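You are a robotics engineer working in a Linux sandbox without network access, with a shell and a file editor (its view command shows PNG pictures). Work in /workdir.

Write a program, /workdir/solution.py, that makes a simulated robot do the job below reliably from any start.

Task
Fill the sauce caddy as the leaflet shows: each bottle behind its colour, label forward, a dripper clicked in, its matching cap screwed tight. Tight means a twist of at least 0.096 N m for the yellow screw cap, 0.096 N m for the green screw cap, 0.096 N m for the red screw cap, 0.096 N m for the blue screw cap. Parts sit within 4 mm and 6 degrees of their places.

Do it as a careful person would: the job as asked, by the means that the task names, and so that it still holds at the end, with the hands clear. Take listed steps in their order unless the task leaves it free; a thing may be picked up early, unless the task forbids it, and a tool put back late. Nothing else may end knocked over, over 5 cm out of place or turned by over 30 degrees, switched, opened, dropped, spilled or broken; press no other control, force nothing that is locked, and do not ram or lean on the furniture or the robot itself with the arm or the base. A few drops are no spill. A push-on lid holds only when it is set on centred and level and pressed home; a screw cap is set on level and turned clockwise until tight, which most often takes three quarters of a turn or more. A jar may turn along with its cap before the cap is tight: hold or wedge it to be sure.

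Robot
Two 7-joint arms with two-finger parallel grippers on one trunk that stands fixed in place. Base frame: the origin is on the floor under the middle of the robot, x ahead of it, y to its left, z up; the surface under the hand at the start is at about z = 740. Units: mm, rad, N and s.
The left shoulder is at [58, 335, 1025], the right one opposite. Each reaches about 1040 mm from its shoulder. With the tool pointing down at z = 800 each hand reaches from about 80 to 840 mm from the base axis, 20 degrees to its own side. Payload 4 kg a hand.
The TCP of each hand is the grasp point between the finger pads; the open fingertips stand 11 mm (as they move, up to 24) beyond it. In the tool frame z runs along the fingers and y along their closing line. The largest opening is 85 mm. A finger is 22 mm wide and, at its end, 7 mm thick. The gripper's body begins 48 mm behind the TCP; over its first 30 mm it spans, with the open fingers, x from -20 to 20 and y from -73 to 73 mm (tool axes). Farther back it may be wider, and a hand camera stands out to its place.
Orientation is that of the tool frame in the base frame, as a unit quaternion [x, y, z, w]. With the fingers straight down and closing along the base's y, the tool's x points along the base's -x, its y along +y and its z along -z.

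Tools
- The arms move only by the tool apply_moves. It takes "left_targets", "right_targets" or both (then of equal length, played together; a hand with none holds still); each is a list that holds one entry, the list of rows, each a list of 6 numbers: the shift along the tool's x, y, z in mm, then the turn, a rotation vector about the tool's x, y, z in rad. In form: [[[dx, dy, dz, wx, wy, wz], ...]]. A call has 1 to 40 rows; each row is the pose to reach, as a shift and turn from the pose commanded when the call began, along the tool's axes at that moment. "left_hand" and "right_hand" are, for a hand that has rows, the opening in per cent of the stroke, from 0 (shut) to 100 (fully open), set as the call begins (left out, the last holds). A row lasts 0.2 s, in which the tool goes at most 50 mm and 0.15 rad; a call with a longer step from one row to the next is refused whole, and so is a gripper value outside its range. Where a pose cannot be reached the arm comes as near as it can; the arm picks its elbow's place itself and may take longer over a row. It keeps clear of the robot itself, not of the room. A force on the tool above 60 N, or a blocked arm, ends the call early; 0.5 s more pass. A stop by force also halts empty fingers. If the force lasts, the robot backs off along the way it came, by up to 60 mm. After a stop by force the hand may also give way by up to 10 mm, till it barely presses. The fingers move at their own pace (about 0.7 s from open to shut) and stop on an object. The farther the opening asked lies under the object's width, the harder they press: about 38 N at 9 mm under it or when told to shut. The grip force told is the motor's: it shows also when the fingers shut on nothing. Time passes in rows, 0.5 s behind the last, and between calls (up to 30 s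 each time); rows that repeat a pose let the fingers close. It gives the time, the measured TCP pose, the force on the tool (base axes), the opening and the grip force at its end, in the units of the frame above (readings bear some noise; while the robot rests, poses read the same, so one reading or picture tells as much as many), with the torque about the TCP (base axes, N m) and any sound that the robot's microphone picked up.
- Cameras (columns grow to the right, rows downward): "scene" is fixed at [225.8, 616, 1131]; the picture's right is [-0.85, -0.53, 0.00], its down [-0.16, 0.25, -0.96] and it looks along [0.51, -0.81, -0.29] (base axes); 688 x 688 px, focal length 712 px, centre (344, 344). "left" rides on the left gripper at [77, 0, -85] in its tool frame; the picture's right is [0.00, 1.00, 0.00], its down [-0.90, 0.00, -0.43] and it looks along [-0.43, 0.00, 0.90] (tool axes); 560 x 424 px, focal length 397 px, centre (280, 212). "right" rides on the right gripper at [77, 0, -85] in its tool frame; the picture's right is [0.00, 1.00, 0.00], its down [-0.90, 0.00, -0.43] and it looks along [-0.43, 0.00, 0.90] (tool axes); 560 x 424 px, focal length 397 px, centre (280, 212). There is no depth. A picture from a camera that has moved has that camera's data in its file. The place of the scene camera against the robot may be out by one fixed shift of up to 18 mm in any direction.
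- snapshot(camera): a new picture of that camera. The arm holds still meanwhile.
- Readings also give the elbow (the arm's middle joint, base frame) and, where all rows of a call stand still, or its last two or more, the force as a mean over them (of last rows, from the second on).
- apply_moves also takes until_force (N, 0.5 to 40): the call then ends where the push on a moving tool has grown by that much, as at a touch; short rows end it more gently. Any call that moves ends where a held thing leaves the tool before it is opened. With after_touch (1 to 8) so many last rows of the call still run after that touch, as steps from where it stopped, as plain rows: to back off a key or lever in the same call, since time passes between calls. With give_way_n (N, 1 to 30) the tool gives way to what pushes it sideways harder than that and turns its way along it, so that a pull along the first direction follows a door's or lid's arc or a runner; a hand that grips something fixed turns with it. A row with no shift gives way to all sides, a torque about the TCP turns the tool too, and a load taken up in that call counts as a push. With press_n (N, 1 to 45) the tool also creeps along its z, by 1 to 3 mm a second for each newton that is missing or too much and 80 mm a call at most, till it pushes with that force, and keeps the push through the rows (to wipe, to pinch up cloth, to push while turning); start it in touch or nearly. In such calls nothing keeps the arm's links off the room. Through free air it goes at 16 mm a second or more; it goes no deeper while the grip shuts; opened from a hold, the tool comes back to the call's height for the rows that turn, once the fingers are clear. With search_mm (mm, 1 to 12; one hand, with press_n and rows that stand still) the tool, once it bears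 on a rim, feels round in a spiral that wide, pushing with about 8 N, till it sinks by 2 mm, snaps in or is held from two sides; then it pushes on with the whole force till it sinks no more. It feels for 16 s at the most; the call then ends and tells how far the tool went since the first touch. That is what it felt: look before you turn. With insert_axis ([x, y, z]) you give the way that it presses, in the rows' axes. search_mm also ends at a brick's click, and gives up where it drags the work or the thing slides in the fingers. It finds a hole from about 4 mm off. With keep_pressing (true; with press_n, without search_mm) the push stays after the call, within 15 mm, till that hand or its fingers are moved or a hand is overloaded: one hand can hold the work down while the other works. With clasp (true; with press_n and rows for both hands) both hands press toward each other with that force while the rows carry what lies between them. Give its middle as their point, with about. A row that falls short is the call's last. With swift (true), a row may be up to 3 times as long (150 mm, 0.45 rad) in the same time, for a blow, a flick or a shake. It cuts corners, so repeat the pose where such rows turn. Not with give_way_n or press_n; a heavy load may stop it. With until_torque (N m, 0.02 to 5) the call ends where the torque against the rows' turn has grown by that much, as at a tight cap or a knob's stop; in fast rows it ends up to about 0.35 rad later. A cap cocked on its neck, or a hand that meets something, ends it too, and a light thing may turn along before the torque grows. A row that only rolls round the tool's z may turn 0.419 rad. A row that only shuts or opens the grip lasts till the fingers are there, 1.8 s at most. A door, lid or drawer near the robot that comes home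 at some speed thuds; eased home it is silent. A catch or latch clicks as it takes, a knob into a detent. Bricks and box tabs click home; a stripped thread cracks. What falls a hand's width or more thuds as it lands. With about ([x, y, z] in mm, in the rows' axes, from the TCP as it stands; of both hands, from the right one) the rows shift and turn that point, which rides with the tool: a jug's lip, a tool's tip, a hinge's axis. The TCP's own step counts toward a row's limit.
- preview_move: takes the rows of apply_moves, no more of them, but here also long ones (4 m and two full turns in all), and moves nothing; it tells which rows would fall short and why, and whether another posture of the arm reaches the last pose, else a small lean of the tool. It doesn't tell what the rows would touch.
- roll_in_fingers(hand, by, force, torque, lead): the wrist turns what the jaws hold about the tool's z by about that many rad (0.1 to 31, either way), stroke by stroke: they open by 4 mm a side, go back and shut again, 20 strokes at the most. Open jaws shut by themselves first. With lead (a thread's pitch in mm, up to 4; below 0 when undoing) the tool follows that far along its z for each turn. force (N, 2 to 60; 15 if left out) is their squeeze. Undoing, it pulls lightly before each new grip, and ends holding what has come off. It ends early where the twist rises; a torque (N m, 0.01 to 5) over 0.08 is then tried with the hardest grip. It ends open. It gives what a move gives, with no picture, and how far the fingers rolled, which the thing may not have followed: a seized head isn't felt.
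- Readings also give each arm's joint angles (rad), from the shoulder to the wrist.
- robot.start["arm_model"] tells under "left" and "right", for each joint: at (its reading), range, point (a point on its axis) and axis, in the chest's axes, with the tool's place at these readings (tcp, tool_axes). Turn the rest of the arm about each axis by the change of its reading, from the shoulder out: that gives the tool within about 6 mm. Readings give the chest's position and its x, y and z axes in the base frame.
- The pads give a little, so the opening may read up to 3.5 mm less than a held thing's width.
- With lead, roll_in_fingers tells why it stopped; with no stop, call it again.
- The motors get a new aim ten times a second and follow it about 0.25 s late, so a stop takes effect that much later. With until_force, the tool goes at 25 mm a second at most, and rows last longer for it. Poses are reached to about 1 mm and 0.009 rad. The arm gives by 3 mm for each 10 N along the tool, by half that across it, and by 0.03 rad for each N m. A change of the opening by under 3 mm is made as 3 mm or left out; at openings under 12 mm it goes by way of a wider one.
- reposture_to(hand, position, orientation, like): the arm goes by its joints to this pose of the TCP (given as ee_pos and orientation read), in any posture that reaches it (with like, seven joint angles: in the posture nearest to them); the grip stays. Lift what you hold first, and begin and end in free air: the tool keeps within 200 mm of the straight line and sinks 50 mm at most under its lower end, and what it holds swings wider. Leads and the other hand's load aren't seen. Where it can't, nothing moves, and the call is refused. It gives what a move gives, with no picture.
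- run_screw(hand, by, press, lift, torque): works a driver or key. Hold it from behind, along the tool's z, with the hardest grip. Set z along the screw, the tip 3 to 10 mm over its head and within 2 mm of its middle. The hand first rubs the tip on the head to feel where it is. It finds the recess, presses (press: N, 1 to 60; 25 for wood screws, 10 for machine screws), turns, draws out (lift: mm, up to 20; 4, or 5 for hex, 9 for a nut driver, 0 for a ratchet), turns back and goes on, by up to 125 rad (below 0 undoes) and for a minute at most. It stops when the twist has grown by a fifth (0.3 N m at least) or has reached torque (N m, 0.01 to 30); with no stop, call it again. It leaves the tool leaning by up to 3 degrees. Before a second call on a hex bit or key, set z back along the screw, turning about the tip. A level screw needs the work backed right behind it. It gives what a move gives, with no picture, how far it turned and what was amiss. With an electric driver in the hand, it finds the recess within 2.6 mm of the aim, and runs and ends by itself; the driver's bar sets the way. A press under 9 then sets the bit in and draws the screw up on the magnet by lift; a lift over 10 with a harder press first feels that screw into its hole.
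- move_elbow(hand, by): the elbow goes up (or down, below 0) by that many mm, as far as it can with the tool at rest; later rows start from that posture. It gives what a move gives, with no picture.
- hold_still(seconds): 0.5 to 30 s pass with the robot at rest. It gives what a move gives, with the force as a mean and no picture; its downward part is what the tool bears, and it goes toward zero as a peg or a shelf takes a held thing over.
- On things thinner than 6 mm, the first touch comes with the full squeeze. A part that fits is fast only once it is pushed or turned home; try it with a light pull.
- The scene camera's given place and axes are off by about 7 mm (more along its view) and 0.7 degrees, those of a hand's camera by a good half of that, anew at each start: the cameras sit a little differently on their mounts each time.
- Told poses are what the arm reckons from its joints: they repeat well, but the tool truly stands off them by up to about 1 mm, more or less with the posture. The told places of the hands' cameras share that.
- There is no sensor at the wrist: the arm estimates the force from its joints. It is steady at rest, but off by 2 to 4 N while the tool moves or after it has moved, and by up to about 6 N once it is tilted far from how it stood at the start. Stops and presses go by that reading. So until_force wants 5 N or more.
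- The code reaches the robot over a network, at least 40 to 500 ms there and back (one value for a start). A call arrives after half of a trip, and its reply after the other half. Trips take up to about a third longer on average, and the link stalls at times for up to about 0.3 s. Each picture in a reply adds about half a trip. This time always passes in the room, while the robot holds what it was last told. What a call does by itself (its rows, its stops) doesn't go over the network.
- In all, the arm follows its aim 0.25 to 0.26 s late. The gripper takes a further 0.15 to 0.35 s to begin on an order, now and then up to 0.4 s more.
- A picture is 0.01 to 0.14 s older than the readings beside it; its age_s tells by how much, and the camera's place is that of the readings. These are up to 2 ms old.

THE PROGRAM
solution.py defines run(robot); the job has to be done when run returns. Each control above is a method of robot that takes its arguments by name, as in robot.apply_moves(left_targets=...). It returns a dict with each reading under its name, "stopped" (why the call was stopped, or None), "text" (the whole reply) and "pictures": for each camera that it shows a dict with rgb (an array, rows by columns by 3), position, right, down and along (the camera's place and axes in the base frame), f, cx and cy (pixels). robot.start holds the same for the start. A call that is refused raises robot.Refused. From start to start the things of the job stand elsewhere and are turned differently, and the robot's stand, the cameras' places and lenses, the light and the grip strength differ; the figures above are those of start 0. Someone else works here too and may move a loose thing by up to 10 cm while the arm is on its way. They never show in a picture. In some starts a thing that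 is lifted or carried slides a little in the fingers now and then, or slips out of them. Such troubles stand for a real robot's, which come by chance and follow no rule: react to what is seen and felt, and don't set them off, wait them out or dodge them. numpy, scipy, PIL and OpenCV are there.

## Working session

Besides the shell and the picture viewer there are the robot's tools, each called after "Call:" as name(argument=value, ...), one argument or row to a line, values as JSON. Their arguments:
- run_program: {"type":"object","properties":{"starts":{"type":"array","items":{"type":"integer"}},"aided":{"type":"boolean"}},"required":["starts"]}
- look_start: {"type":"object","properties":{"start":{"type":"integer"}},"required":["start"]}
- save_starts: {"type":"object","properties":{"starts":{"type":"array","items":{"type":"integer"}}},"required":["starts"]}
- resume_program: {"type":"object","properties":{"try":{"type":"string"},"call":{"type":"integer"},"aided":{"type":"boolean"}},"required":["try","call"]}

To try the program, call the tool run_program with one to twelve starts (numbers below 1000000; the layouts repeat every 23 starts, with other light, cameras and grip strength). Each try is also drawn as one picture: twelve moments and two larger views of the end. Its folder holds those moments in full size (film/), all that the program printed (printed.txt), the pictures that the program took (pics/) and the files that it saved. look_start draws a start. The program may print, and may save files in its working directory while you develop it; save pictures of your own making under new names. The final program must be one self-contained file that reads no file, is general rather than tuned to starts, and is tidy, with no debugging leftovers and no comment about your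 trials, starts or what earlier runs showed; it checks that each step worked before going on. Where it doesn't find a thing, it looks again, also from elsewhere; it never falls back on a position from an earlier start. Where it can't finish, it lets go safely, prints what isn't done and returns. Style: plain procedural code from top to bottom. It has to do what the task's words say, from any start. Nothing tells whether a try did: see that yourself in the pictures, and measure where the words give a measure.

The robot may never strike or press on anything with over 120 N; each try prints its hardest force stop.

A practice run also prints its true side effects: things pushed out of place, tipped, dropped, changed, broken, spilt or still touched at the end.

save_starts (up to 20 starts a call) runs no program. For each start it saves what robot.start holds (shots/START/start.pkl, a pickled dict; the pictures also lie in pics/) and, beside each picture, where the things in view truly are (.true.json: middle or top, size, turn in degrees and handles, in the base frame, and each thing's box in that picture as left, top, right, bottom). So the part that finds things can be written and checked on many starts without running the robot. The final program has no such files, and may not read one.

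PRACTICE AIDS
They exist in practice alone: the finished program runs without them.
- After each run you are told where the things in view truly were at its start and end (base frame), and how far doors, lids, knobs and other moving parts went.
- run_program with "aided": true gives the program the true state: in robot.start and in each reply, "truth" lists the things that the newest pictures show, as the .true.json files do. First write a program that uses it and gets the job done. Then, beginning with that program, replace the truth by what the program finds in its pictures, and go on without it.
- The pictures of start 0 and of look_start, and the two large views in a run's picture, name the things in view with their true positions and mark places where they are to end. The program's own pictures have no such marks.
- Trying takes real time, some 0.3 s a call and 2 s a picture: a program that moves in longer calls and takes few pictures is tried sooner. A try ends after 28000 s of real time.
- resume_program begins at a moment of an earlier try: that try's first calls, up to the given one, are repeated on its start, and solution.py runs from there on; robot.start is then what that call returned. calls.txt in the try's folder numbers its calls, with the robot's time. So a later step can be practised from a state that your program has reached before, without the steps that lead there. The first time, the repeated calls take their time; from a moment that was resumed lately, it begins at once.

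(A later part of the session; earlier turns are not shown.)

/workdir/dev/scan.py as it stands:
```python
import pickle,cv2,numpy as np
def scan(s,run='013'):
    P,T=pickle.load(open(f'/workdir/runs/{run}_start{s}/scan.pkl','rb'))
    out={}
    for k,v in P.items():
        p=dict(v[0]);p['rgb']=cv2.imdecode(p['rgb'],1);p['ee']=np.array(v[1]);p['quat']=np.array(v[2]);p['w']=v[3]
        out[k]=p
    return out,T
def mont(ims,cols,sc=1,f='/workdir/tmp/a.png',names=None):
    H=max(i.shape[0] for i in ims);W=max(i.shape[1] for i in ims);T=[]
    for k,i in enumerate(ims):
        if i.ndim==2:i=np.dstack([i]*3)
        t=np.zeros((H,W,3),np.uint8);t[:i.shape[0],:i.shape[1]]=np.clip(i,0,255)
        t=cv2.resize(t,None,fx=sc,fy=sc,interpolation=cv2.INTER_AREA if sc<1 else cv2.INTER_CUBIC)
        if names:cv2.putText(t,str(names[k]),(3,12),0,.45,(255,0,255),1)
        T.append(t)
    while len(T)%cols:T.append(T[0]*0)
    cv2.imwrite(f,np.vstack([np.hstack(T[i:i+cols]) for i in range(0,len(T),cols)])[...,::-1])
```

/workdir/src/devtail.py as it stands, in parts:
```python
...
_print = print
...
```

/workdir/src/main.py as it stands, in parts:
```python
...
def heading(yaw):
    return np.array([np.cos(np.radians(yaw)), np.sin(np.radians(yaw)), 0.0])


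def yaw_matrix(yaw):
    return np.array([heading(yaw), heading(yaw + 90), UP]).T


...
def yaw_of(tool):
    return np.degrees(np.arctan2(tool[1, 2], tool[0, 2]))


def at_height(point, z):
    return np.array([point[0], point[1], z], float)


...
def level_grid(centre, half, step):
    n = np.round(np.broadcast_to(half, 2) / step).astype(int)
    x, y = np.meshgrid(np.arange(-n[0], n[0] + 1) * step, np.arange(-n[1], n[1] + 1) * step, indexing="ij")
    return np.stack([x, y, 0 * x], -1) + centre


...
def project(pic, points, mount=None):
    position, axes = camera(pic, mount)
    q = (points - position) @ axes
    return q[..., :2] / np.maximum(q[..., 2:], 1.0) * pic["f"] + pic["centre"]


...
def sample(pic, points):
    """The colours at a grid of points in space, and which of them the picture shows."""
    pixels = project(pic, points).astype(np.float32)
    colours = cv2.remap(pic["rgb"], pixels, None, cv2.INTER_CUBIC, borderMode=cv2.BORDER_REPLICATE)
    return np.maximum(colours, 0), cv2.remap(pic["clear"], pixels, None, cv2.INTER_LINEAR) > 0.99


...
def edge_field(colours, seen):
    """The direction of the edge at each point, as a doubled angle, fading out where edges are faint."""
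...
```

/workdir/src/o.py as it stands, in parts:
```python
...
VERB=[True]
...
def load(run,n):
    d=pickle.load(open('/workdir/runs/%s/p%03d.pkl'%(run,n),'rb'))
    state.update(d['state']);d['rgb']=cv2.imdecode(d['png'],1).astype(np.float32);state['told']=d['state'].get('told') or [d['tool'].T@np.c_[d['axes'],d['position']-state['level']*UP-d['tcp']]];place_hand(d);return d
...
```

Call:
run_program(
  starts=[4,5,6,7,8,9,10,11],
  aided=true,
)

```text
start 4: the program ran to its end; ended at 1397 s after 849 calls; force stops 0; side effects: none; picture: runs/016_start4/film.png
truly, at the start (base frame, mm): sauce caddy middle [796.0, 31.0, 758.0], turned -79.0 degrees; yellow-label bottle middle [779.0, -280.0, 798.0], turned -66.0 degrees; green-label bottle middle [652.0, -128.0, 798.0], turned -102.0 degrees; red-label bottle middle [695.0, -225.0, 798.0], turned -86.0 degrees; blue-label bottle middle [586.0, -301.0, 798.0], turned -116.0 degrees; white dripper middle [665.0, 100.0, 760.0], turned -4.0 degrees; yellow screw cap middle [544.0, 73.0, 757.0], turned -1.0 degrees; white dripper middle [661.0, 52.0, 760.0], turned -4.0 degrees; green screw cap middle [574.0, -151.0, 757.0], turned 14.0 degrees; white dripper middle [658.0, 4.0, 760.0], turned -4.0 degrees; red screw cap middle [646.0, 181.0, 757.0], turned -8.0 degrees; white dripper middle [655.0, -44.0, 760.0], turned -4.0 degrees; blue screw cap middle [549.0, -1.0, 757.0], turned -23.0 degrees; dripper stand middle [660.0, 28.0, 748.0], turned -94.0 degrees
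truly, at the end (base frame, mm): sauce caddy middle [796.0, 31.0, 758.0], turned -80.0 degrees; yellow-label bottle middle [786.0, 133.0, 808.0], turned -82.0 degrees; green-label bottle middle [798.0, 66.0, 808.0], turned -82.0 degrees; red-label bottle middle [810.0, -1.0, 808.0], turned -82.0 degrees; blue-label bottle middle [823.0, -68.0, 808.0], turned -82.0 degrees; white dripper middle [786.0, 133.0, 870.0], turned 0.0 degrees; yellow screw cap middle [786.0, 133.0, 869.0], turned 49.0 degrees; white dripper middle [798.0, 66.0, 870.0], turned -2.0 degrees; green screw cap middle [798.0, 66.0, 869.0], turned 62.0 degrees; white dripper middle [810.0, -1.0, 870.0], turned 4.0 degrees; red screw cap middle [810.0, -1.0, 869.0], turned 24.0 degrees; blue screw cap middle [823.0, -68.0, 869.0], turned 14.0 degrees; sauce caddy leaflet middle [1004.0, -66.0, 873.0], turned -86.0 degrees; dripper stand middle [660.0, 28.0, 748.0], turned -94.0 degrees
Trying again: the yellow cap did not go onto its neck
Done: four bottles are in their pockets, with drippers clicked in and caps tight.
calls 849 pics 99 clock 1396.7 real 1763

start 5: the program ran to its end; ended at 1150 s after 760 calls; force stops 0; side effects: none; picture: runs/016_start5/film.png
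truly, at the start (base frame, mm): sauce caddy middle [765.0, 10.0, 758.0], turned -90.0 degrees; yellow-label bottle middle [753.0, -296.0, 798.0], turned -61.0 degrees; green-label bottle middle [576.0, -140.0, 798.0], turned -117.0 degrees; red-label bottle middle [758.0, -213.0, 798.0], turned -111.0 degrees; blue-label bottle middle [679.0, -231.0, 798.0], turned -82.0 degrees; white dripper middle [644.0, 134.0, 760.0], turned -5.0 degrees; yellow screw cap middle [548.0, 39.0, 757.0], turned 12.0 degrees; white dripper middle [640.0, 86.0, 760.0], turned -5.0 degrees; green screw cap middle [601.0, -78.0, 757.0], turned 6.0 degrees; white dripper middle [636.0, 39.0, 760.0], turned -5.0 degrees; red screw cap middle [557.0, 136.0, 757.0], turned -1.0 degrees; white dripper middle [632.0, -9.0, 760.0], turned -5.0 degrees; blue screw cap middle [568.0, -25.0, 757.0], turned 15.0 degrees; dripper stand middle [638.0, 62.0, 748.0], turned -95.0 degrees
truly, at the end (base frame, mm): sauce caddy middle [765.0, 10.0, 758.0], turned -90.0 degrees; yellow-label bottle middle [773.0, 112.0, 808.0], turned -92.0 degrees; green-label bottle middle [773.0, 44.0, 808.0], turned -92.0 degrees; red-label bottle middle [773.0, -24.0, 808.0], turned -92.0 degrees; blue-label bottle middle [773.0, -92.0, 808.0], turned -92.0 degrees; white dripper middle [773.0, 112.0, 870.0], turned -5.0 degrees; yellow screw cap middle [773.0, 112.0, 869.0], turned 38.0 degrees; white dripper middle [773.0, -92.0, 870.0], turned -13.0 degrees; green screw cap middle [773.0, 44.0, 869.0], turned 32.0 degrees; white dripper middle [773.0, 44.0, 870.0], turned -13.0 degrees; red screw cap middle [773.0, -24.0, 869.0], turned 21.0 degrees; white dripper middle [773.0, -24.0, 870.0], turned -1.0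 degrees; blue screw cap middle [773.0, -92.0, 869.0], turned 46.0 degrees; sauce caddy leaflet middle [993.0, -34.0, 873.0], turned -85.0 degrees; dripper stand middle [638.0, 62.0, 748.0], turned -95.0 degrees
Done: four bottles are in their pockets, with drippers clicked in and caps tight.
calls 760 pics 88 clock 1149.9 real 1504

start 6: the program ran to its end; ended at 1383 s after 943 calls; force stops 0; side effects: none; picture: runs/016_start6/film.png
truly, at the start (base frame, mm): sauce caddy middle [770.0, 6.0, 758.0], turned -97.0 degrees; yellow-label bottle middle [714.0, -305.0, 798.0], turned -63.0 degrees; green-label bottle middle [594.0, -187.0, 798.0], turned -88.0 degrees; red-label bottle middle [711.0, -209.0, 798.0], turned -104.0 degrees; blue-label bottle middle [562.0, -250.0, 798.0], turned -100.0 degrees; white dripper middle [633.0, 94.0, 760.0], turned 7.0 degrees; yellow screw cap middle [574.0, 51.0, 757.0], turned -9.0 degrees; white dripper middle [640.0, 47.0, 760.0], turned 7.0 degrees; green screw cap middle [612.0, -117.0, 757.0], turned -3.0 degrees; white dripper middle [646.0, -1.0, 760.0], turned 7.0 degrees; red screw cap middle [570.0, 116.0, 757.0], turned 2.0 degrees; white dripper middle [652.0, -49.0, 760.0], turned 7.0 degrees; blue screw cap middle [550.0, -28.0, 757.0], turned 0.0 degrees; dripper stand middle [643.0, 23.0, 748.0], turned -83.0 degrees
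truly, at the end (base frame, mm): sauce caddy middle [770.0, 6.0, 758.0], turned -97.0 degrees; yellow-label bottle middle [789.0, 106.0, 808.0], turned -97.0 degrees; green-label bottle middle [782.0, 39.0, 808.0], turned -99.0 degrees; red-label bottle middle [774.0, -29.0, 808.0], turned -99.0 degrees; blue-label bottle middle [766.0, -96.0, 808.0], turned -99.0 degrees; white dripper middle [789.0, 106.0, 870.0], turned 2.0 degrees; yellow screw cap middle [575.0, 50.0, 757.0], turned -10.0 degrees; white dripper middle [766.0, -96.0, 870.0], turned -8.0 degrees; green screw cap middle [782.0, 39.0, 869.0], turned 27.0 degrees; white dripper middle [782.0, 39.0, 870.0], turned -3.0 degrees; red screw cap middle [774.0, -29.0, 869.0], turned 17.0 degrees; white dripper middle [774.0, -29.0, 870.0], turned -3.0 degrees; blue screw cap middle [766.0, -96.0, 869.0], turned 26.0 degrees; sauce caddy leaflet middle [996.0, -74.0, 873.0], turned -90.0 degrees; dripper stand middle [643.0, 23.0, 748.0], turned -83.0 degrees
Trying again: the yellow cap has slid in the fingers and may not be level
Trying again: the yellow cap has slid in the fingers and may not be level
Trying again: the yellow cap has slid in the fingers and may not be level
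Trying again: the yellow cap has slid in the fingers and may not be level
Trying again: the yellow cap has slid in the fingers and may not be level
Trying again: the yellow cap has slid in the fingers and may not be level
Not done: the yellow bottle got no further than 'dripper in'.
calls 943 pics 145 clock 1382.9 real 1752

start 7: the program ran to its end; ended at 1438 s after 793 calls; force stops 0; side effects: none; picture: runs/016_start7/film.png
truly, at the start (base frame, mm): sauce caddy middle [792.0, 12.0, 758.0], turned -79.0 degrees; yellow-label bottle middle [731.0, -255.0, 798.0], turned -85.0 degrees; green-label bottle middle [569.0, -131.0, 798.0], turned -116.0 degrees; red-label bottle middle [658.0, -205.0, 798.0], turned -69.0 degrees; blue-label bottle middle [731.0, -316.0, 798.0], turned -94.0 degrees; white dripper middle [646.0, 90.0, 760.0], turned 9.0 degrees; yellow screw cap middle [654.0, 158.0, 757.0], turned 13.0 degrees; white dripper middle [654.0, 43.0, 760.0], turned 9.0 degrees; green screw cap middle [557.0, -68.0, 757.0], turned 13.0 degrees; white dripper middle [661.0, -5.0, 760.0], turned 9.0 degrees; red screw cap middle [548.0, 54.0, 757.0], turned -14.0 degrees; white dripper middle [669.0, -52.0, 760.0], turned 9.0 degrees; blue screw cap middle [652.0, -109.0, 757.0], turned 8.0 degrees; dripper stand middle [658.0, 19.0, 748.0], turned -81.0 degrees
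truly, at the end (base frame, mm): sauce caddy middle [792.0, 12.0, 758.0], turned -79.0 degrees; yellow-label bottle middle [782.0, 113.0, 808.0], turned -82.0 degrees; green-label bottle middle [794.0, 47.0, 808.0], turned -82.0 degrees; red-label bottle middle [806.0, -20.0, 808.0], turned -82.0 degrees; blue-label bottle middle [819.0, -87.0, 808.0], turned -82.0 degrees; white dripper middle [782.0, 113.0, 870.0], turned 11.0 degrees; yellow screw cap middle [782.0, 113.0, 869.0], turned 45.0 degrees; white dripper middle [794.0, 47.0, 870.0], turned 11.0 degrees; green screw cap middle [794.0, 47.0, 869.0], turned 55.0 degrees; white dripper middle [819.0, -87.0, 870.0], turned 16.0 degrees; red screw cap middle [806.0, -20.0, 869.0], turned 23.0 degrees; white dripper middle [806.0, -20.0, 870.0], turned 17.0 degrees; blue screw cap middle [819.0, -87.0, 869.0], turned 60.0 degrees; sauce caddy leaflet middle [1009.0, -35.0, 873.0], turned -89.0 degrees; dripper stand middle [658.0, 19.0, 748.0], turned -81.0 degrees
Trying again: the blue cap has slid in the fingers and may not be level
Done: four bottles are in their pockets, with drippers clicked in and caps tight.
calls 793 pics 99 clock 1437.7 real 1771

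start 8: the program ran to its end; ended at 1108 s after 766 calls; force stops 0; side effects: none; picture: runs/016_start8/film.png
truly, at the start (base frame, mm): sauce caddy middle [766.0, 32.0, 758.0], turned -92.0 degrees; yellow-label bottle middle [723.0, -296.0, 798.0], turned -112.0 degrees; green-label bottle middle [663.0, -141.0, 798.0], turned -80.0 degrees; red-label bottle middle [714.0, -213.0, 798.0], turned -117.0 degrees; blue-label bottle middle [584.0, -295.0, 798.0], turned -62.0 degrees; white dripper middle [640.0, 75.0, 760.0], turned 1.0 degrees; yellow screw cap middle [651.0, 147.0, 757.0], turned 14.0 degrees; white dripper middle [641.0, 27.0, 760.0], turned 1.0 degrees; green screw cap middle [569.0, -85.0, 757.0], turned -38.0 degrees; white dripper middle [642.0, -21.0, 760.0], turned 1.0 degrees; red screw cap middle [549.0, 50.0, 757.0], turned 6.0 degrees; white dripper middle [643.0, -69.0, 760.0], turned 1.0 degrees; blue screw cap middle [571.0, -32.0, 757.0], turned -13.0 degrees; dripper stand middle [641.0, 3.0, 748.0], turned -89.0 degrees
truly, at the end (base frame, mm): sauce caddy middle [766.0, 32.0, 758.0], turned -92.0 degrees; yellow-label bottle middle [779.0, 133.0, 808.0], turned -95.0 degrees; green-label bottle middle [776.0, 65.0, 808.0], turned -95.0 degrees; red-label bottle middle [773.0, -3.0, 808.0], turned -95.0 degrees; blue-label bottle middle [770.0, -71.0, 808.0], turned -95.0 degrees; white dripper middle [779.0, 133.0, 870.0], turned -3.0 degrees; yellow screw cap middle [779.0, 133.0, 869.0], turned 38.0 degrees; white dripper middle [776.0, 65.0, 870.0], turned -4.0 degrees; green screw cap middle [776.0, 65.0, 869.0], turned -38.0 degrees; white dripper middle [773.0, -3.0, 870.0], turned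 -5.0 degrees; red screw cap middle [773.0, -3.0, 869.0], turned 30.0 degrees; white dripper middle [770.0, -71.0, 870.0], turned 0.0 degrees; blue screw cap middle [770.0, -71.0, 869.0], turned 16.0 degrees; dripper stand middle [641.0, 2.0, 748.0], turned -89.0 degrees; sauce caddy leaflet middle [989.0, -129.0, 873.0], turned -99.0 degrees
Done: four bottles are in their pockets, with drippers clicked in and caps tight.
calls 766 pics 88 clock 1107.9 real 1443

start 9: the program ran to its end; ended at 1176 s after 826 calls; force stops 0; side effects: none; picture: runs/016_start9/film.png
truly, at the start (base frame, mm): sauce caddy middle [777.0, 16.0, 758.0], turned -102.0 degrees; yellow-label bottle middle [725.0, -291.0, 798.0], turned -92.0 degrees; green-label bottle middle [596.0, -157.0, 798.0], turned -127.0 degrees; red-label bottle middle [707.0, -221.0, 798.0], turned -112.0 degrees; blue-label bottle middle [642.0, -313.0, 798.0], turned -92.0 degrees; white dripper middle [648.0, 103.0, 760.0], turned 3.0 degrees; yellow screw cap middle [583.0, 53.0, 757.0], turned 12.0 degrees; white dripper middle [650.0, 56.0, 760.0], turned 3.0 degrees; green screw cap middle [571.0, -76.0, 757.0], turned 27.0 degrees; white dripper middle [652.0, 8.0, 760.0], turned 3.0 degrees; red screw cap middle [584.0, 137.0, 757.0], turned 9.0 degrees; white dripper middle [655.0, -40.0, 760.0], turned 3.0 degrees; blue screw cap middle [588.0, -12.0, 757.0], turned -19.0 degrees; dripper stand middle [651.0, 32.0, 748.0], turned -87.0 degrees
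truly, at the end (base frame, mm): sauce caddy middle [777.0, 16.0, 758.0], turned -102.0 degrees; yellow-label bottle middle [725.0, -291.0, 798.0], turned -92.0 degrees; green-label bottle middle [792.0, 48.0, 808.0], turned -104.0 degrees; red-label bottle middle [778.0, -19.0, 808.0], turned -105.0 degrees; blue-label bottle middle [764.0, -85.0, 808.0], turned -104.0 degrees; white dripper middle [648.0, 103.0, 760.0], turned 3.0 degrees; yellow screw cap middle [583.0, 53.0, 757.0], turned 12.0 degrees; white dripper middle [792.0, 48.0, 870.0], turned -10.0 degrees; green screw cap middle [792.0, 48.0, 869.0], turned 46.0 degrees; white dripper middle [764.0, -85.0, 870.0], turned -12.0 degrees; red screw cap middle [778.0, -19.0, 869.0], turned 13.0 degrees; white dripper middle [778.0, -19.0, 870.0], turned -12.0 degrees; blue screw cap middle [764.0, -85.0, 869.0], turned 2.0 degrees; dripper stand middle [651.0, 32.0, 748.0], turned -87.0 degrees; sauce caddy leaflet middle [990.0, -67.0, 873.0], turned -93.0 degrees
Trying again: the yellow bottle is not where it was
Trying again: the yellow bottle is not where it was
Trying again: the yellow bottle is not where it was
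Trying again: the yellow bottle is not where it was
Trying again: the yellow bottle is not where it was
Trying again: the yellow bottle is not where it was
Trying again: the yellow bottle is not where it was
Trying again: the yellow bottle is not where it was
Trying again: the yellow bottle is not where it was
Trying again: the yellow bottle is not where it was
Not done: the yellow bottle got no further than 'loose'.
calls 826 pics 160 clock 1175.8 real 1438

start 10: the program ran to its end; ended at 1182 s after 747 calls; force stops 0; side effects: none; picture: runs/016_start10/film.png
truly, at the start (base frame, mm): sauce caddy middle [792.0, 35.0, 758.0], turned -76.0 degrees; yellow-label bottle middle [767.0, -282.0, 798.0], turned -54.0 degrees; green-label bottle middle [616.0, -152.0, 798.0], turned -59.0 degrees; red-label bottle middle [706.0, -194.0, 798.0], turned -60.0 degrees; blue-label bottle middle [595.0, -251.0, 798.0], turned -66.0 degrees; white dripper middle [664.0, 73.0, 760.0], turned 1.0 degrees; yellow screw cap middle [555.0, 47.0, 757.0], turned 29.0 degrees; white dripper middle [665.0, 25.0, 760.0], turned 1.0 degrees; green screw cap middle [574.0, -61.0, 757.0], turned -13.0 degrees; white dripper middle [666.0, -23.0, 760.0], turned 1.0 degrees; red screw cap middle [549.0, 129.0, 757.0], turned -10.0 degrees; white dripper middle [667.0, -71.0, 760.0], turned 1.0 degrees; blue screw cap middle [591.0, -10.0, 757.0], turned -6.0 degrees; dripper stand middle [666.0, 1.0, 748.0], turned -89.0 degrees
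truly, at the end (base frame, mm): sauce caddy middle [792.0, 35.0, 758.0], turned -76.0 degrees; yellow-label bottle middle [776.0, 136.0, 808.0], turned -79.0 degrees; green-label bottle middle [792.0, 70.0, 808.0], turned -79.0 degrees; red-label bottle middle [808.0, 4.0, 808.0], turned -79.0 degrees; blue-label bottle middle [824.0, -62.0, 808.0], turned -79.0 degrees; white dripper middle [776.0, 136.0, 870.0], turned 12.0 degrees; yellow screw cap middle [776.0, 136.0, 869.0], turned 70.0 degrees; white dripper middle [792.0, 70.0, 870.0], turned 12.0 degrees; green screw cap middle [792.0, 70.0, 869.0], turned 22.0 degrees; white dripper middle [808.0, 4.0, 870.0], turned 12.0 degrees; red screw cap middle [808.0, 4.0, 869.0], turned 24.0 degrees; white dripper middle [824.0, -62.0, 870.0], turned 16.0 degrees; blue screw cap middle [824.0, -62.0, 869.0], turned 39.0 degrees; sauce caddy leaflet middle [1001.0, -90.0, 873.0], turned -91.0 degrees; dripper stand middle [666.0, 1.0, 748.0], turned -89.0 degrees
Done: four bottles are in their pockets, with drippers clicked in and caps tight.
calls 747 pics 88 clock 1182.2 real 1518

start 11: the program ran to its end; ended at 1236 s after 809 calls; force stops 0; side effects: none; picture: runs/016_start11/film.png
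truly, at the start (base frame, mm): sauce caddy middle [751.0, 51.0, 758.0], turned -89.0 degrees; yellow-label bottle middle [740.0, -323.0, 798.0], turned -48.0 degrees; green-label bottle middle [606.0, -137.0, 798.0], turned -120.0 degrees; red-label bottle middle [713.0, -153.0, 798.0], turned -98.0 degrees; blue-label bottle middle [622.0, -209.0, 798.0], turned -103.0 degrees; white dripper middle [634.0, 76.0, 760.0], turned -2.0 degrees; yellow screw cap middle [632.0, 145.0, 757.0], turned 16.0 degrees; white dripper middle [633.0, 28.0, 760.0], turned -2.0 degrees; green screw cap middle [552.0, 46.0, 757.0], turned 29.0 degrees; white dripper middle [632.0, -20.0, 760.0], turned -2.0 degrees; red screw cap middle [564.0, 131.0, 757.0], turned 0.0 degrees; white dripper middle [630.0, -68.0, 760.0], turned -2.0 degrees; blue screw cap middle [567.0, -71.0, 757.0], turned -14.0 degrees; dripper stand middle [632.0, 4.0, 748.0], turned -92.0 degrees
truly, at the end (base frame, mm): sauce caddy middle [751.0, 51.0, 758.0], turned -89.0 degrees; yellow-label bottle middle [758.0, 153.0, 808.0], turned -92.0 degrees; green-label bottle middle [759.0, 85.0, 808.0], turned -91.0 degrees; red-label bottle middle [759.0, 17.0, 808.0], turned -92.0 degrees; blue-label bottle middle [760.0, -51.0, 808.0], turned -91.0 degrees; white dripper middle [758.0, 153.0, 870.0], turned 1.0 degrees; yellow screw cap middle [758.0, 153.0, 869.0], turned 38.0 degrees; white dripper middle [759.0, 85.0, 870.0], turned -9.0 degrees; green screw cap middle [759.0, 85.0, 869.0], turned 58.0 degrees; white dripper middle [759.0, 17.0, 870.0], turned -3.0 degrees; red screw cap middle [759.0, 17.0, 869.0], turned 17.0 degrees; blue screw cap middle [760.0, -51.0, 869.0], turned 18.0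 degrees; sauce caddy leaflet middle [938.0, -84.0, 873.0], turned -91.0 degrees; dripper stand middle [632.0, 4.0, 748.0], turned -92.0 degrees
Trying again: the red cap has slid in the fingers and may not be level
Done: four bottles are in their pockets, with drippers clicked in and caps tight.
calls 809 pics 99 clock 1236.0 real 1597
```

```bash
cd /workdir; for s in 4 5 6 7 8 9 10 11; do echo "== $s"; grep -E 'carried 48|carried scale|cap done|into cap|ELBOW|aside|pushed' runs/016_start$s/notes.txt | sed -E 's/\(\([a-z]* screw cap//; s/\[[0-9. -]*\]$//' | awk '{printf "%s%s", $0, (/carried 48/ ? " " : "\n")}' | cut -c1-140 | grep -v 'into cap (0 0) True \[[ -]*[0-9.]* *[ -][0-9.]* *[ -][01]\.'; done
```

```text
== 4
129/34 aside (2.244 yellow [ 770 -270    0] 20 -24.211)
179/42 pushed 
327/68 carried 48 [-0.04  0.02  0.  ]  (786.000 133.000 895.000) 0))  327/68 carried scale 1.003
333/68 into cap (-1 0) True [-0.13 -0.29  7.82] (1.100 -0.200 1.900)
336/68 into cap (1 0) True [0.27 0.61 7.22] (1.700 1.300 1.200)
339/68 into cap (0 1) True [-1.43  0.11  7.32] (2.800 2.400 1.600)
342/68 into cap (0 -1) True [ 0.77 -0.19  9.92] (2.000 1.900 0.400)
345/68 into cap (-2 0) True [-0.13 -1.59  9.92] (2.500 1.300 1.800)
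348/68 into cap (2 0) True [0.17 1.91 8.92] (1.000 0.700 0.600)
351/68 into cap (-3 0) True [-1.43 -2.59 10.12] (1.800 -0.500 1.000)
354/68 into cap (3 0) True [1.37 2.91 9.92] (2.600 1.000 2.800)
357/68 into cap (1 0) True [0.67 1.31 7.72] (1.200 0.100 2.500)
408/79 carried 48 [-0.48  0.02 -0.  ]  (786.000 133.000 896.000) 1))  408/79 carried scale 1.003
414/79 into cap (-1 0) True [-0.75 -0.27  0.68] (2.000 0.900 2.100)
503/80 cap done yellow 13 12 0.340 [785.5  133.17 146.68] (((786.000 133.000 869.000) 49.000 0))
530/85 carried 48 [-0.08  0.06  0.  ]  (799.000 64.000 895.000) 0))  530/85 carried scale 0.998
615/86 cap done green 12 11 0.167 [797.95  66.57 146.97] (((798.000 66.000 869.000) 62.000 0))
642/91 carried 48 [-0.1   0.12 -0.  ]  (811.000 -2.000 895.000) 1))  642/91 carried scale 1.000
648/91 into cap (-1 0) True [-0.18 -1.81  8.04] (1.100 0.500 1.700)
651/91 into cap (1 0) True [ 0.42  2.19 10.04] (1.700 1.900 3.000)
654/91 into cap (0 1) True [-0.18  0.29  0.54] (2.900 1.500 2.300)
736/92 cap done red 12 11 0.216 [810.28  -0.48 147.01] (((810.000 -1.000 869.000) 24.000 0))
763/97 carried 48 [0.03 0.04 0.  ]  (824.000 -68.000 895.000) 0))  763/97 carried scale 0.998
847/98 cap done blue 12 11 0.230 [822.67 -67.29 147.29] (((823.000 -68.000 869.000) 14.000 0))
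== 5
124/34 aside (1.991 yellow [ 750 -290    0] 10 -29.062)
318/68 carried 48 [-0.11  0.07 -0.  ]  (774.000 111.000 895.000) 0))  318/68 carried scale 1.009
321/68 into cap (0 0) True [0.21 0.02 7.55] (-0.500 3.100 3.100)
324/68 into cap (-1 0) True [-0.99 -0.18  0.05] (-0.200 3.500 2.800)
413/69 cap done yellow 13 12 0.219 [771.99 113.41 146.39] (((773.000 112.000 869.000) 38.000 0))
440/74 carried 48 [-0.07  0.03  0.  ]  (774.000 44.000 896.000) 1))  440/74 carried scale 0.992
446/74 into cap (-1 0) True [-1.7  -0.42  7.65] (0.000 2.700 4.600)
449/74 into cap (1 0) True [1.1  1.48 9.75] (0.100 1.200 1.300)
452/74 into cap (0 1) True [-1.2  -0.02  0.05] (0.100 2.200 3.800)
534/75 cap done green 12 11 0.332 [772.22  45.2  146.58] (((773.000 44.000 869.000) 32.000 0))
561/80 carried 48 [-0.13  0.05 -0.  ]  (773.000 -24.000 895.000) 0))  561/80 carried scale 1.004
646/81 cap done red 12 11 0.267 [773.17 -22.84 146.5 ] (((773.000 -24.000 869.000) 21.000 0))
673/86 carried 48 [-0.21 -0.11  0.  ]  (773.000 -93.000 896.000) 0))  673/86 carried scale 1.008
758/87 cap done blue 12 11 0.179 [773.03 -90.68 147.01] (((773.000 -92.000 869.000) 46.000 0))
== 6
45/16 aside (1.901 yellow [ 710 -310    0] 10 -27.542)
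96/25 aside (2.743 blue [ 570 -270    0] 0 9.384)
343/71 carried 48 [ 0.97  1.09 -0.  ]  (789.000 107.000 896.000) 0))  343/71 carried scale 0.986
392/82 carried 48 [-0.27 -0.02 -0.  ]  (790.000 106.000 895.000) 0))  392/82 carried scale 1.034
442/93 carried 48 [0.98 1.23 0.01]  (789.000 106.000 895.000) 0))  442/93 carried scale 0.991
491/104 carried 48 [1.27 1.12 0.01]  (789.000 106.000 895.000) 1))  491/104 carried scale 1.000
541/115 carried 48 [0.84 1.7  0.  ]  (790.000 106.000 895.000) 0))  541/115 carried scale 0.991
590/126 carried 48 [0.76 1.29 0.  ]  (790.000 106.000 896.000) 0))  590/126 carried scale 1.010
623/131 carried 48 [0.04 0.28 0.  ]  (781.000 39.000 896.000) 0))  623/131 carried scale 1.001
708/132 cap done green 12 11 0.353 [781.2   38.38 141.8 ] (((782.000 39.000 869.000) 27.000 0))
735/137 carried 48 [0.06 0.04 0.  ]  (774.000 -29.000 895.000) 0))  735/137 carried scale 1.003
820/138 cap done red 12 11 0.388 [772.85 -27.73 146.12] (((774.000 -29.000 869.000) 17.000 0))
847/143 carried 48 [-0.03  0.35 -0.  ]  (766.000 -96.000 895.000) 0))  847/143 carried scale 1.011
850/143 into cap (0 0) True [0.31 0.03 7.91] (-0.800 -0.500 5.200)
853/143 into cap (-1 0) True [ 0.01 -1.27 10.01] (-1.900 -2.000 4.800)
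856/143 into cap (1 0) True [0.51 0.43 8.01] (-1.600 -1.800 5.000)
859/143 into cap (0 1) True [-0.99  0.03  0.41] (-1.000 -1.000 4.500)
941/144 cap done blue 12 11 0.379 [764.94 -95.18 147.31] (((766.000 -96.000 869.000) 26.000 0))
== 7
101/28 aside (3.961 yellow [ 710 -230    0] 10 -4.841)
321/68 carried 48 [-0.    0.05 -0.  ]  (781.000 113.000 896.000) 0))  321/68 carried scale 1.007
324/68 into cap (0 0) True [0.15 0.08 7.19] (-2.400 0.500 1.000)
327/68 into cap (-1 0) True [-0.45 -0.32 -0.11] (-2.100 1.400 0.900)
409/69 cap done yellow 12 11 0.283 [781.73 112.95 147.56] (((782.000 113.000 869.000) 45.000 0))
436/74 carried 48 [-0.1   0.18 -0.  ]  (793.000 48.000 895.000) 1))  436/74 carried scale 1.001
521/75 cap done green 12 11 0.178 [794.23  46.11 148.07] (((794.000 47.000 869.000) 55.000 0))
548/80 carried 48 [-0.05  0.22  0.  ]  (807.000 -20.000 895.000) 1))  548/80 carried scale 1.006
554/80 into cap (-1 0) True [-0.2  -1.41  0.43] (-2.600 1.900 2.000)
636/81 cap done red 12 11 0.206 [806.53 -21.08 147.77] (((806.000 -20.000 869.000) 23.000 0))
662/86 carried 48 [-2.61  0.04  0.  ]  (818.000 -88.000 896.000) 4))  662/86 carried scale 1.006
711/97 carried 48 [ 0.05  0.17 -0.  ]  (818.000 -86.000 896.000) 0))  711/97 carried scale 1.003
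791/98 cap done blue 12 11 0.185 [818.76 -88.31 148.57] (((819.000 -87.000 869.000) 60.000 0))
== 8
131/34 aside (2.151 blue [ 590 -290    0] 10 -27.855)
320/68 carried 48 [-0.08  0.3  -0.  ]  (779.000 132.000 895.000) 0))  320/68 carried scale 1.009
426/69 cap done yellow 15 14 0.351 [778.59 133.4  147.58] (((778.000 133.000 869.000) 38.000 0))
452/74 carried 48 [-0.07  0.11 -0.  ]  (776.000 64.000 895.000) 0))  452/74 carried scale 1.002
458/74 into cap (-1 0) True [-0.22  0.09  0.71] (-1.000 -0.400 3.700)
540/75 cap done green 12 11 0.454 [776.22  64.84 141.47] (((776.000 65.000 869.000) -38.000 0))
567/80 carried 48 [-0.01  0.02  0.  ]  (773.000 -3.000 895.000) 0))  567/80 carried scale 0.998
652/81 cap done red 12 11 0.499 [772.51  -2.29 147.2 ] (((773.000 -3.000 869.000) 30.000 0))
679/86 carried 48 [-0.16  0.11 -0.  ]  (770.000 -71.000 895.000) 0))  679/86 carried scale 1.006
764/87 cap done blue 12 11 0.204 [769.91 -70.3  147.48] (((770.000 -71.000 869.000) 16.000 0))
== 9
28/8 ELBOW OUT -5.824
30/9 ELBOW OUT 6.628
511/146 carried 48 [-0.01 -0.02  0.  ]  (792.000 48.000 896.000) 0))  511/146 carried scale 0.994
601/147 cap done green 13 12 0.220 [792.48  47.96 146.07] (((792.000 48.000 869.000) 46.000 0))
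627/152 carried 48 [-0.02 -0.05 -0.  ]  (778.000 -19.000 896.000) 1))  627/152 carried scale 0.999
712/153 cap done red 12 11 0.421 [778.12 -18.47 146.06] (((778.000 -19.000 869.000) 13.000 0))
739/158 carried 48 [-0.08  0.22  0.  ]  (763.000 -84.000 895.000) 0))  739/158 carried scale 1.007
824/159 cap done blue 12 11 0.138 [763.54 -84.97 147.17] (((764.000 -85.000 869.000) 2.000 0))
== 10
4/-1 ELBOW OUT 11.568
128/34 aside (1.027 yellow [ 770 -290    0] 20 -36.358)
324/68 carried 48 [ 0.05  0.15 -0.  ]  (776.000 135.000 895.000) 0))  324/68 carried scale 1.005
330/68 into cap (-1 0) True [-0.62 -1.21  8.79] (-0.100 0.600 1.300)
333/68 into cap (1 0) True [0.28 0.59 0.39] (-0.400 1.700 2.400)
415/69 cap done yellow 12 11 0.299 [776.03 136.23 147.13] (((776.000 136.000 869.000) 70.000 0))
442/74 carried 48 [-0.02  0.09 -0.  ]  (792.000 69.000 894.000) 0))  442/74 carried scale 0.995
527/75 cap done green 12 11 0.295 [792.27  69.92 146.84] (((792.000 70.000 869.000) 22.000 0))
554/80 carried 48 [ 0.07 -0.02  0.  ]  (807.000 2.000 896.000) 1))  554/80 carried scale 1.002
639/81 cap done red 12 11 0.171 [808.03   3.67 147.89] (((808.000 4.000 869.000) 24.000 0))
665/86 carried 48 [0.11 0.07 0.  ]  (825.000 -63.000 896.000) 0))  665/86 carried scale 1.003
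745/87 cap done blue 12 11 0.294 [824.   -62.61 147.98] (((824.000 -62.000 869.000) 39.000 0))
== 11
129/34 aside (5.923 yellow [ 750 -330    0] 10 -40.000)
319/68 carried 48 [0.14 0.   0.  ]  (758.000 154.000 895.000) 0))  319/68 carried scale 1.007
325/68 into cap (-1 0) True [-0.7  -1.02  0.53] (-0.700 1.000 1.100)
421/69 cap done yellow 14 13 0.340 [757.63 152.85 147.31] (((758.000 153.000 869.000) 38.000 0))
447/74 carried 48 [-0.01 -0.01 -0.  ]  (759.000 85.000 894.000) 0))  447/74 carried scale 0.996
532/75 cap done green 12 11 0.187 [758.25  85.09 148.16] (((759.000 85.000 869.000) 58.000 0))
559/80 carried 48 [-1.13  0.03 -0.  ]  (760.000 16.000 895.000) 0))  559/80 carried scale 1.000
610/91 carried 48 [ 0.01 -0.04 -0.  ]  (760.000 17.000 895.000) 0))  610/91 carried scale 0.999
695/92 cap done red 12 11 0.117 [758.72  17.25 148.2 ] (((759.000 17.000 869.000) 17.000 0))
722/97 carried 48 [-0.08  0.06  0.  ]  (761.000 -51.000 894.000) 0))  722/97 carried scale 1.001
807/98 cap done blue 12 11 0.161 [759.67 -50.8  147.82] (((760.000 -51.000 869.000) 18.000 0))
```

```bash
cd /workdir; grep -B7 -m2 PRINT runs/016_start9/notes.txt | cut -c1-200; grep 'bottle yellow' runs/016_start9/notes.txt | head -3
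```

```text
122/33 into bottle (0 0) True [ 0.43  0.42 -0.19] (-1.600 -2.800 0.500)
127/34 neck score 0.974
127/34 seated red [  0.9   -0.13 119.  ]
127/34 room yellow:93.370
129/35 caddy score 0.350
129/35 pocket yellow [807.62 114.05   0.  ] -12.144 1.012
133/36 neck score 0.376
133/36 PRINT Trying again: the yellow bottle is not where it was
--
152/43 neck score 0.937
154/44 label -1.620 0.375 [-0.37 -0.37 -0.26]
154/44 bottle yellow ([ 724.86 -290.41  109.  ] -1.620)
154/44 room yellow:93.786
158/45 caddy score 0.350
158/45 pocket yellow [807.48 114.15   0.  ] -12.223 1.011
162/46 neck score 0.338
162/46 PRINT Trying again: the yellow bottle is not where it was
42/14 bottle yellow ([ 724.82 -290.43  109.  ] -1.885)
154/44 bottle yellow ([ 724.86 -290.41  109.  ] -1.620)
183/54 bottle yellow ([ 725.   -290.47  109.  ] -1.612)
```

```bash
cd /workdir; cat > tmp/q.py <<'E'
exec(open('/workdir/src/o.py').read())
L=[('016_start6',70),('016_start6',71),('016_start6',132),('016_start8',75),('016_start7',86),('016_start9',36),('016_start9',43),('016_start11',80)]
ims=[load(r,n)['rgb'][200:424,170:390] for r,n in L]
mont(ims,4,2,names=[r[-2:]+'/%d'%n for r,n in L])
p=load('016_start9',36);_print(np.degrees(np.arccos(-p['tool'][2,2])),project(p,np.array([724.8,-290.4,112])))
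E
python tmp/q.py
```

```text
53.93022173901117 [280.59 428.25]
```

View /workdir/tmp/a.png

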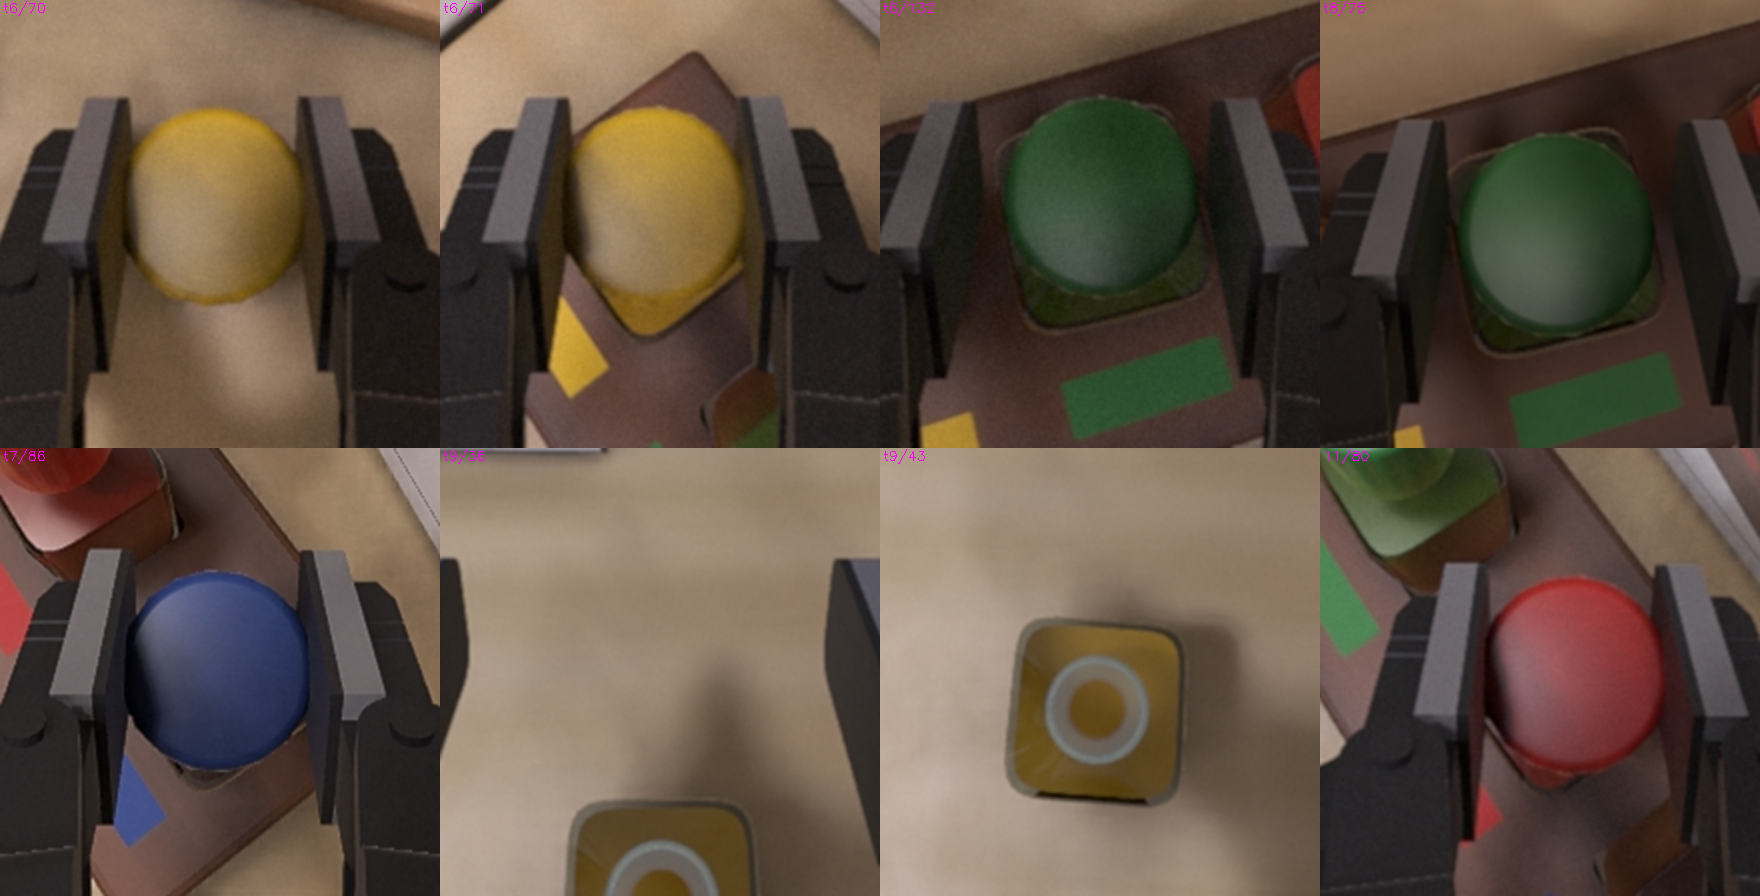

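```bash
cd /workdir; cat > tmp/q.py <<'E'
exec(open('/workdir/src/o.py').read())
VERB[0]=False
L=[('016_start6',69),('016_start6',70),('016_start6',71),('016_start6',132),('016_start8',75),('016_start7',85),('016_start7',98),('016_start11',79),('016_start11',92),('016_start4',67)]
ims=[]
for r,n in L:
    p=load(r,n);yaw=yaw_of(p['tool'])
    z=34 if p['tcp'][2]<60 else (p['tcp'][2]-4 if p['opening']<30 else 146.5)
    c=at_height(p['tcp']+6*heading(yaw),z)
    g=level_grid(np.zeros(3),19,0.2)[::-1,::-1]@yaw_matrix(yaw).T+c
    col,seen=sample(p,g)
    f=edge_field(col,seen)
    x,y=np.meshgrid(np.arange(-95,96),np.arange(-95,96),indexing='ij');r2=x*x+y*y+1e-9
    rad=f[0]*(x*x-y*y)/r2+f[1]*2*x*y/r2
    ims.append(np.vstack([np.clip(col*1.3,0,255),np.repeat(np.clip(128+rad*127,0,255)[...,None],3,2)]))
    _print(r,n,'pitch %.0f'%np.degrees(np.arccos(-p['tool'][2,2])))
mont(ims,10,1,names=[r[-2:]+'/%d'%n for r,n in L])
E
python tmp/q.py
```

```text
016_start6 69 pitch 42
016_start6 70 pitch 42
016_start6 71 pitch 42
016_start6 132 pitch 42
016_start8 75 pitch 42
016_start7 85 pitch 42
016_start7 98 pitch 42
016_start11 79 pitch 42
016_start11 92 pitch 42
016_start4 67 pitch 42
```

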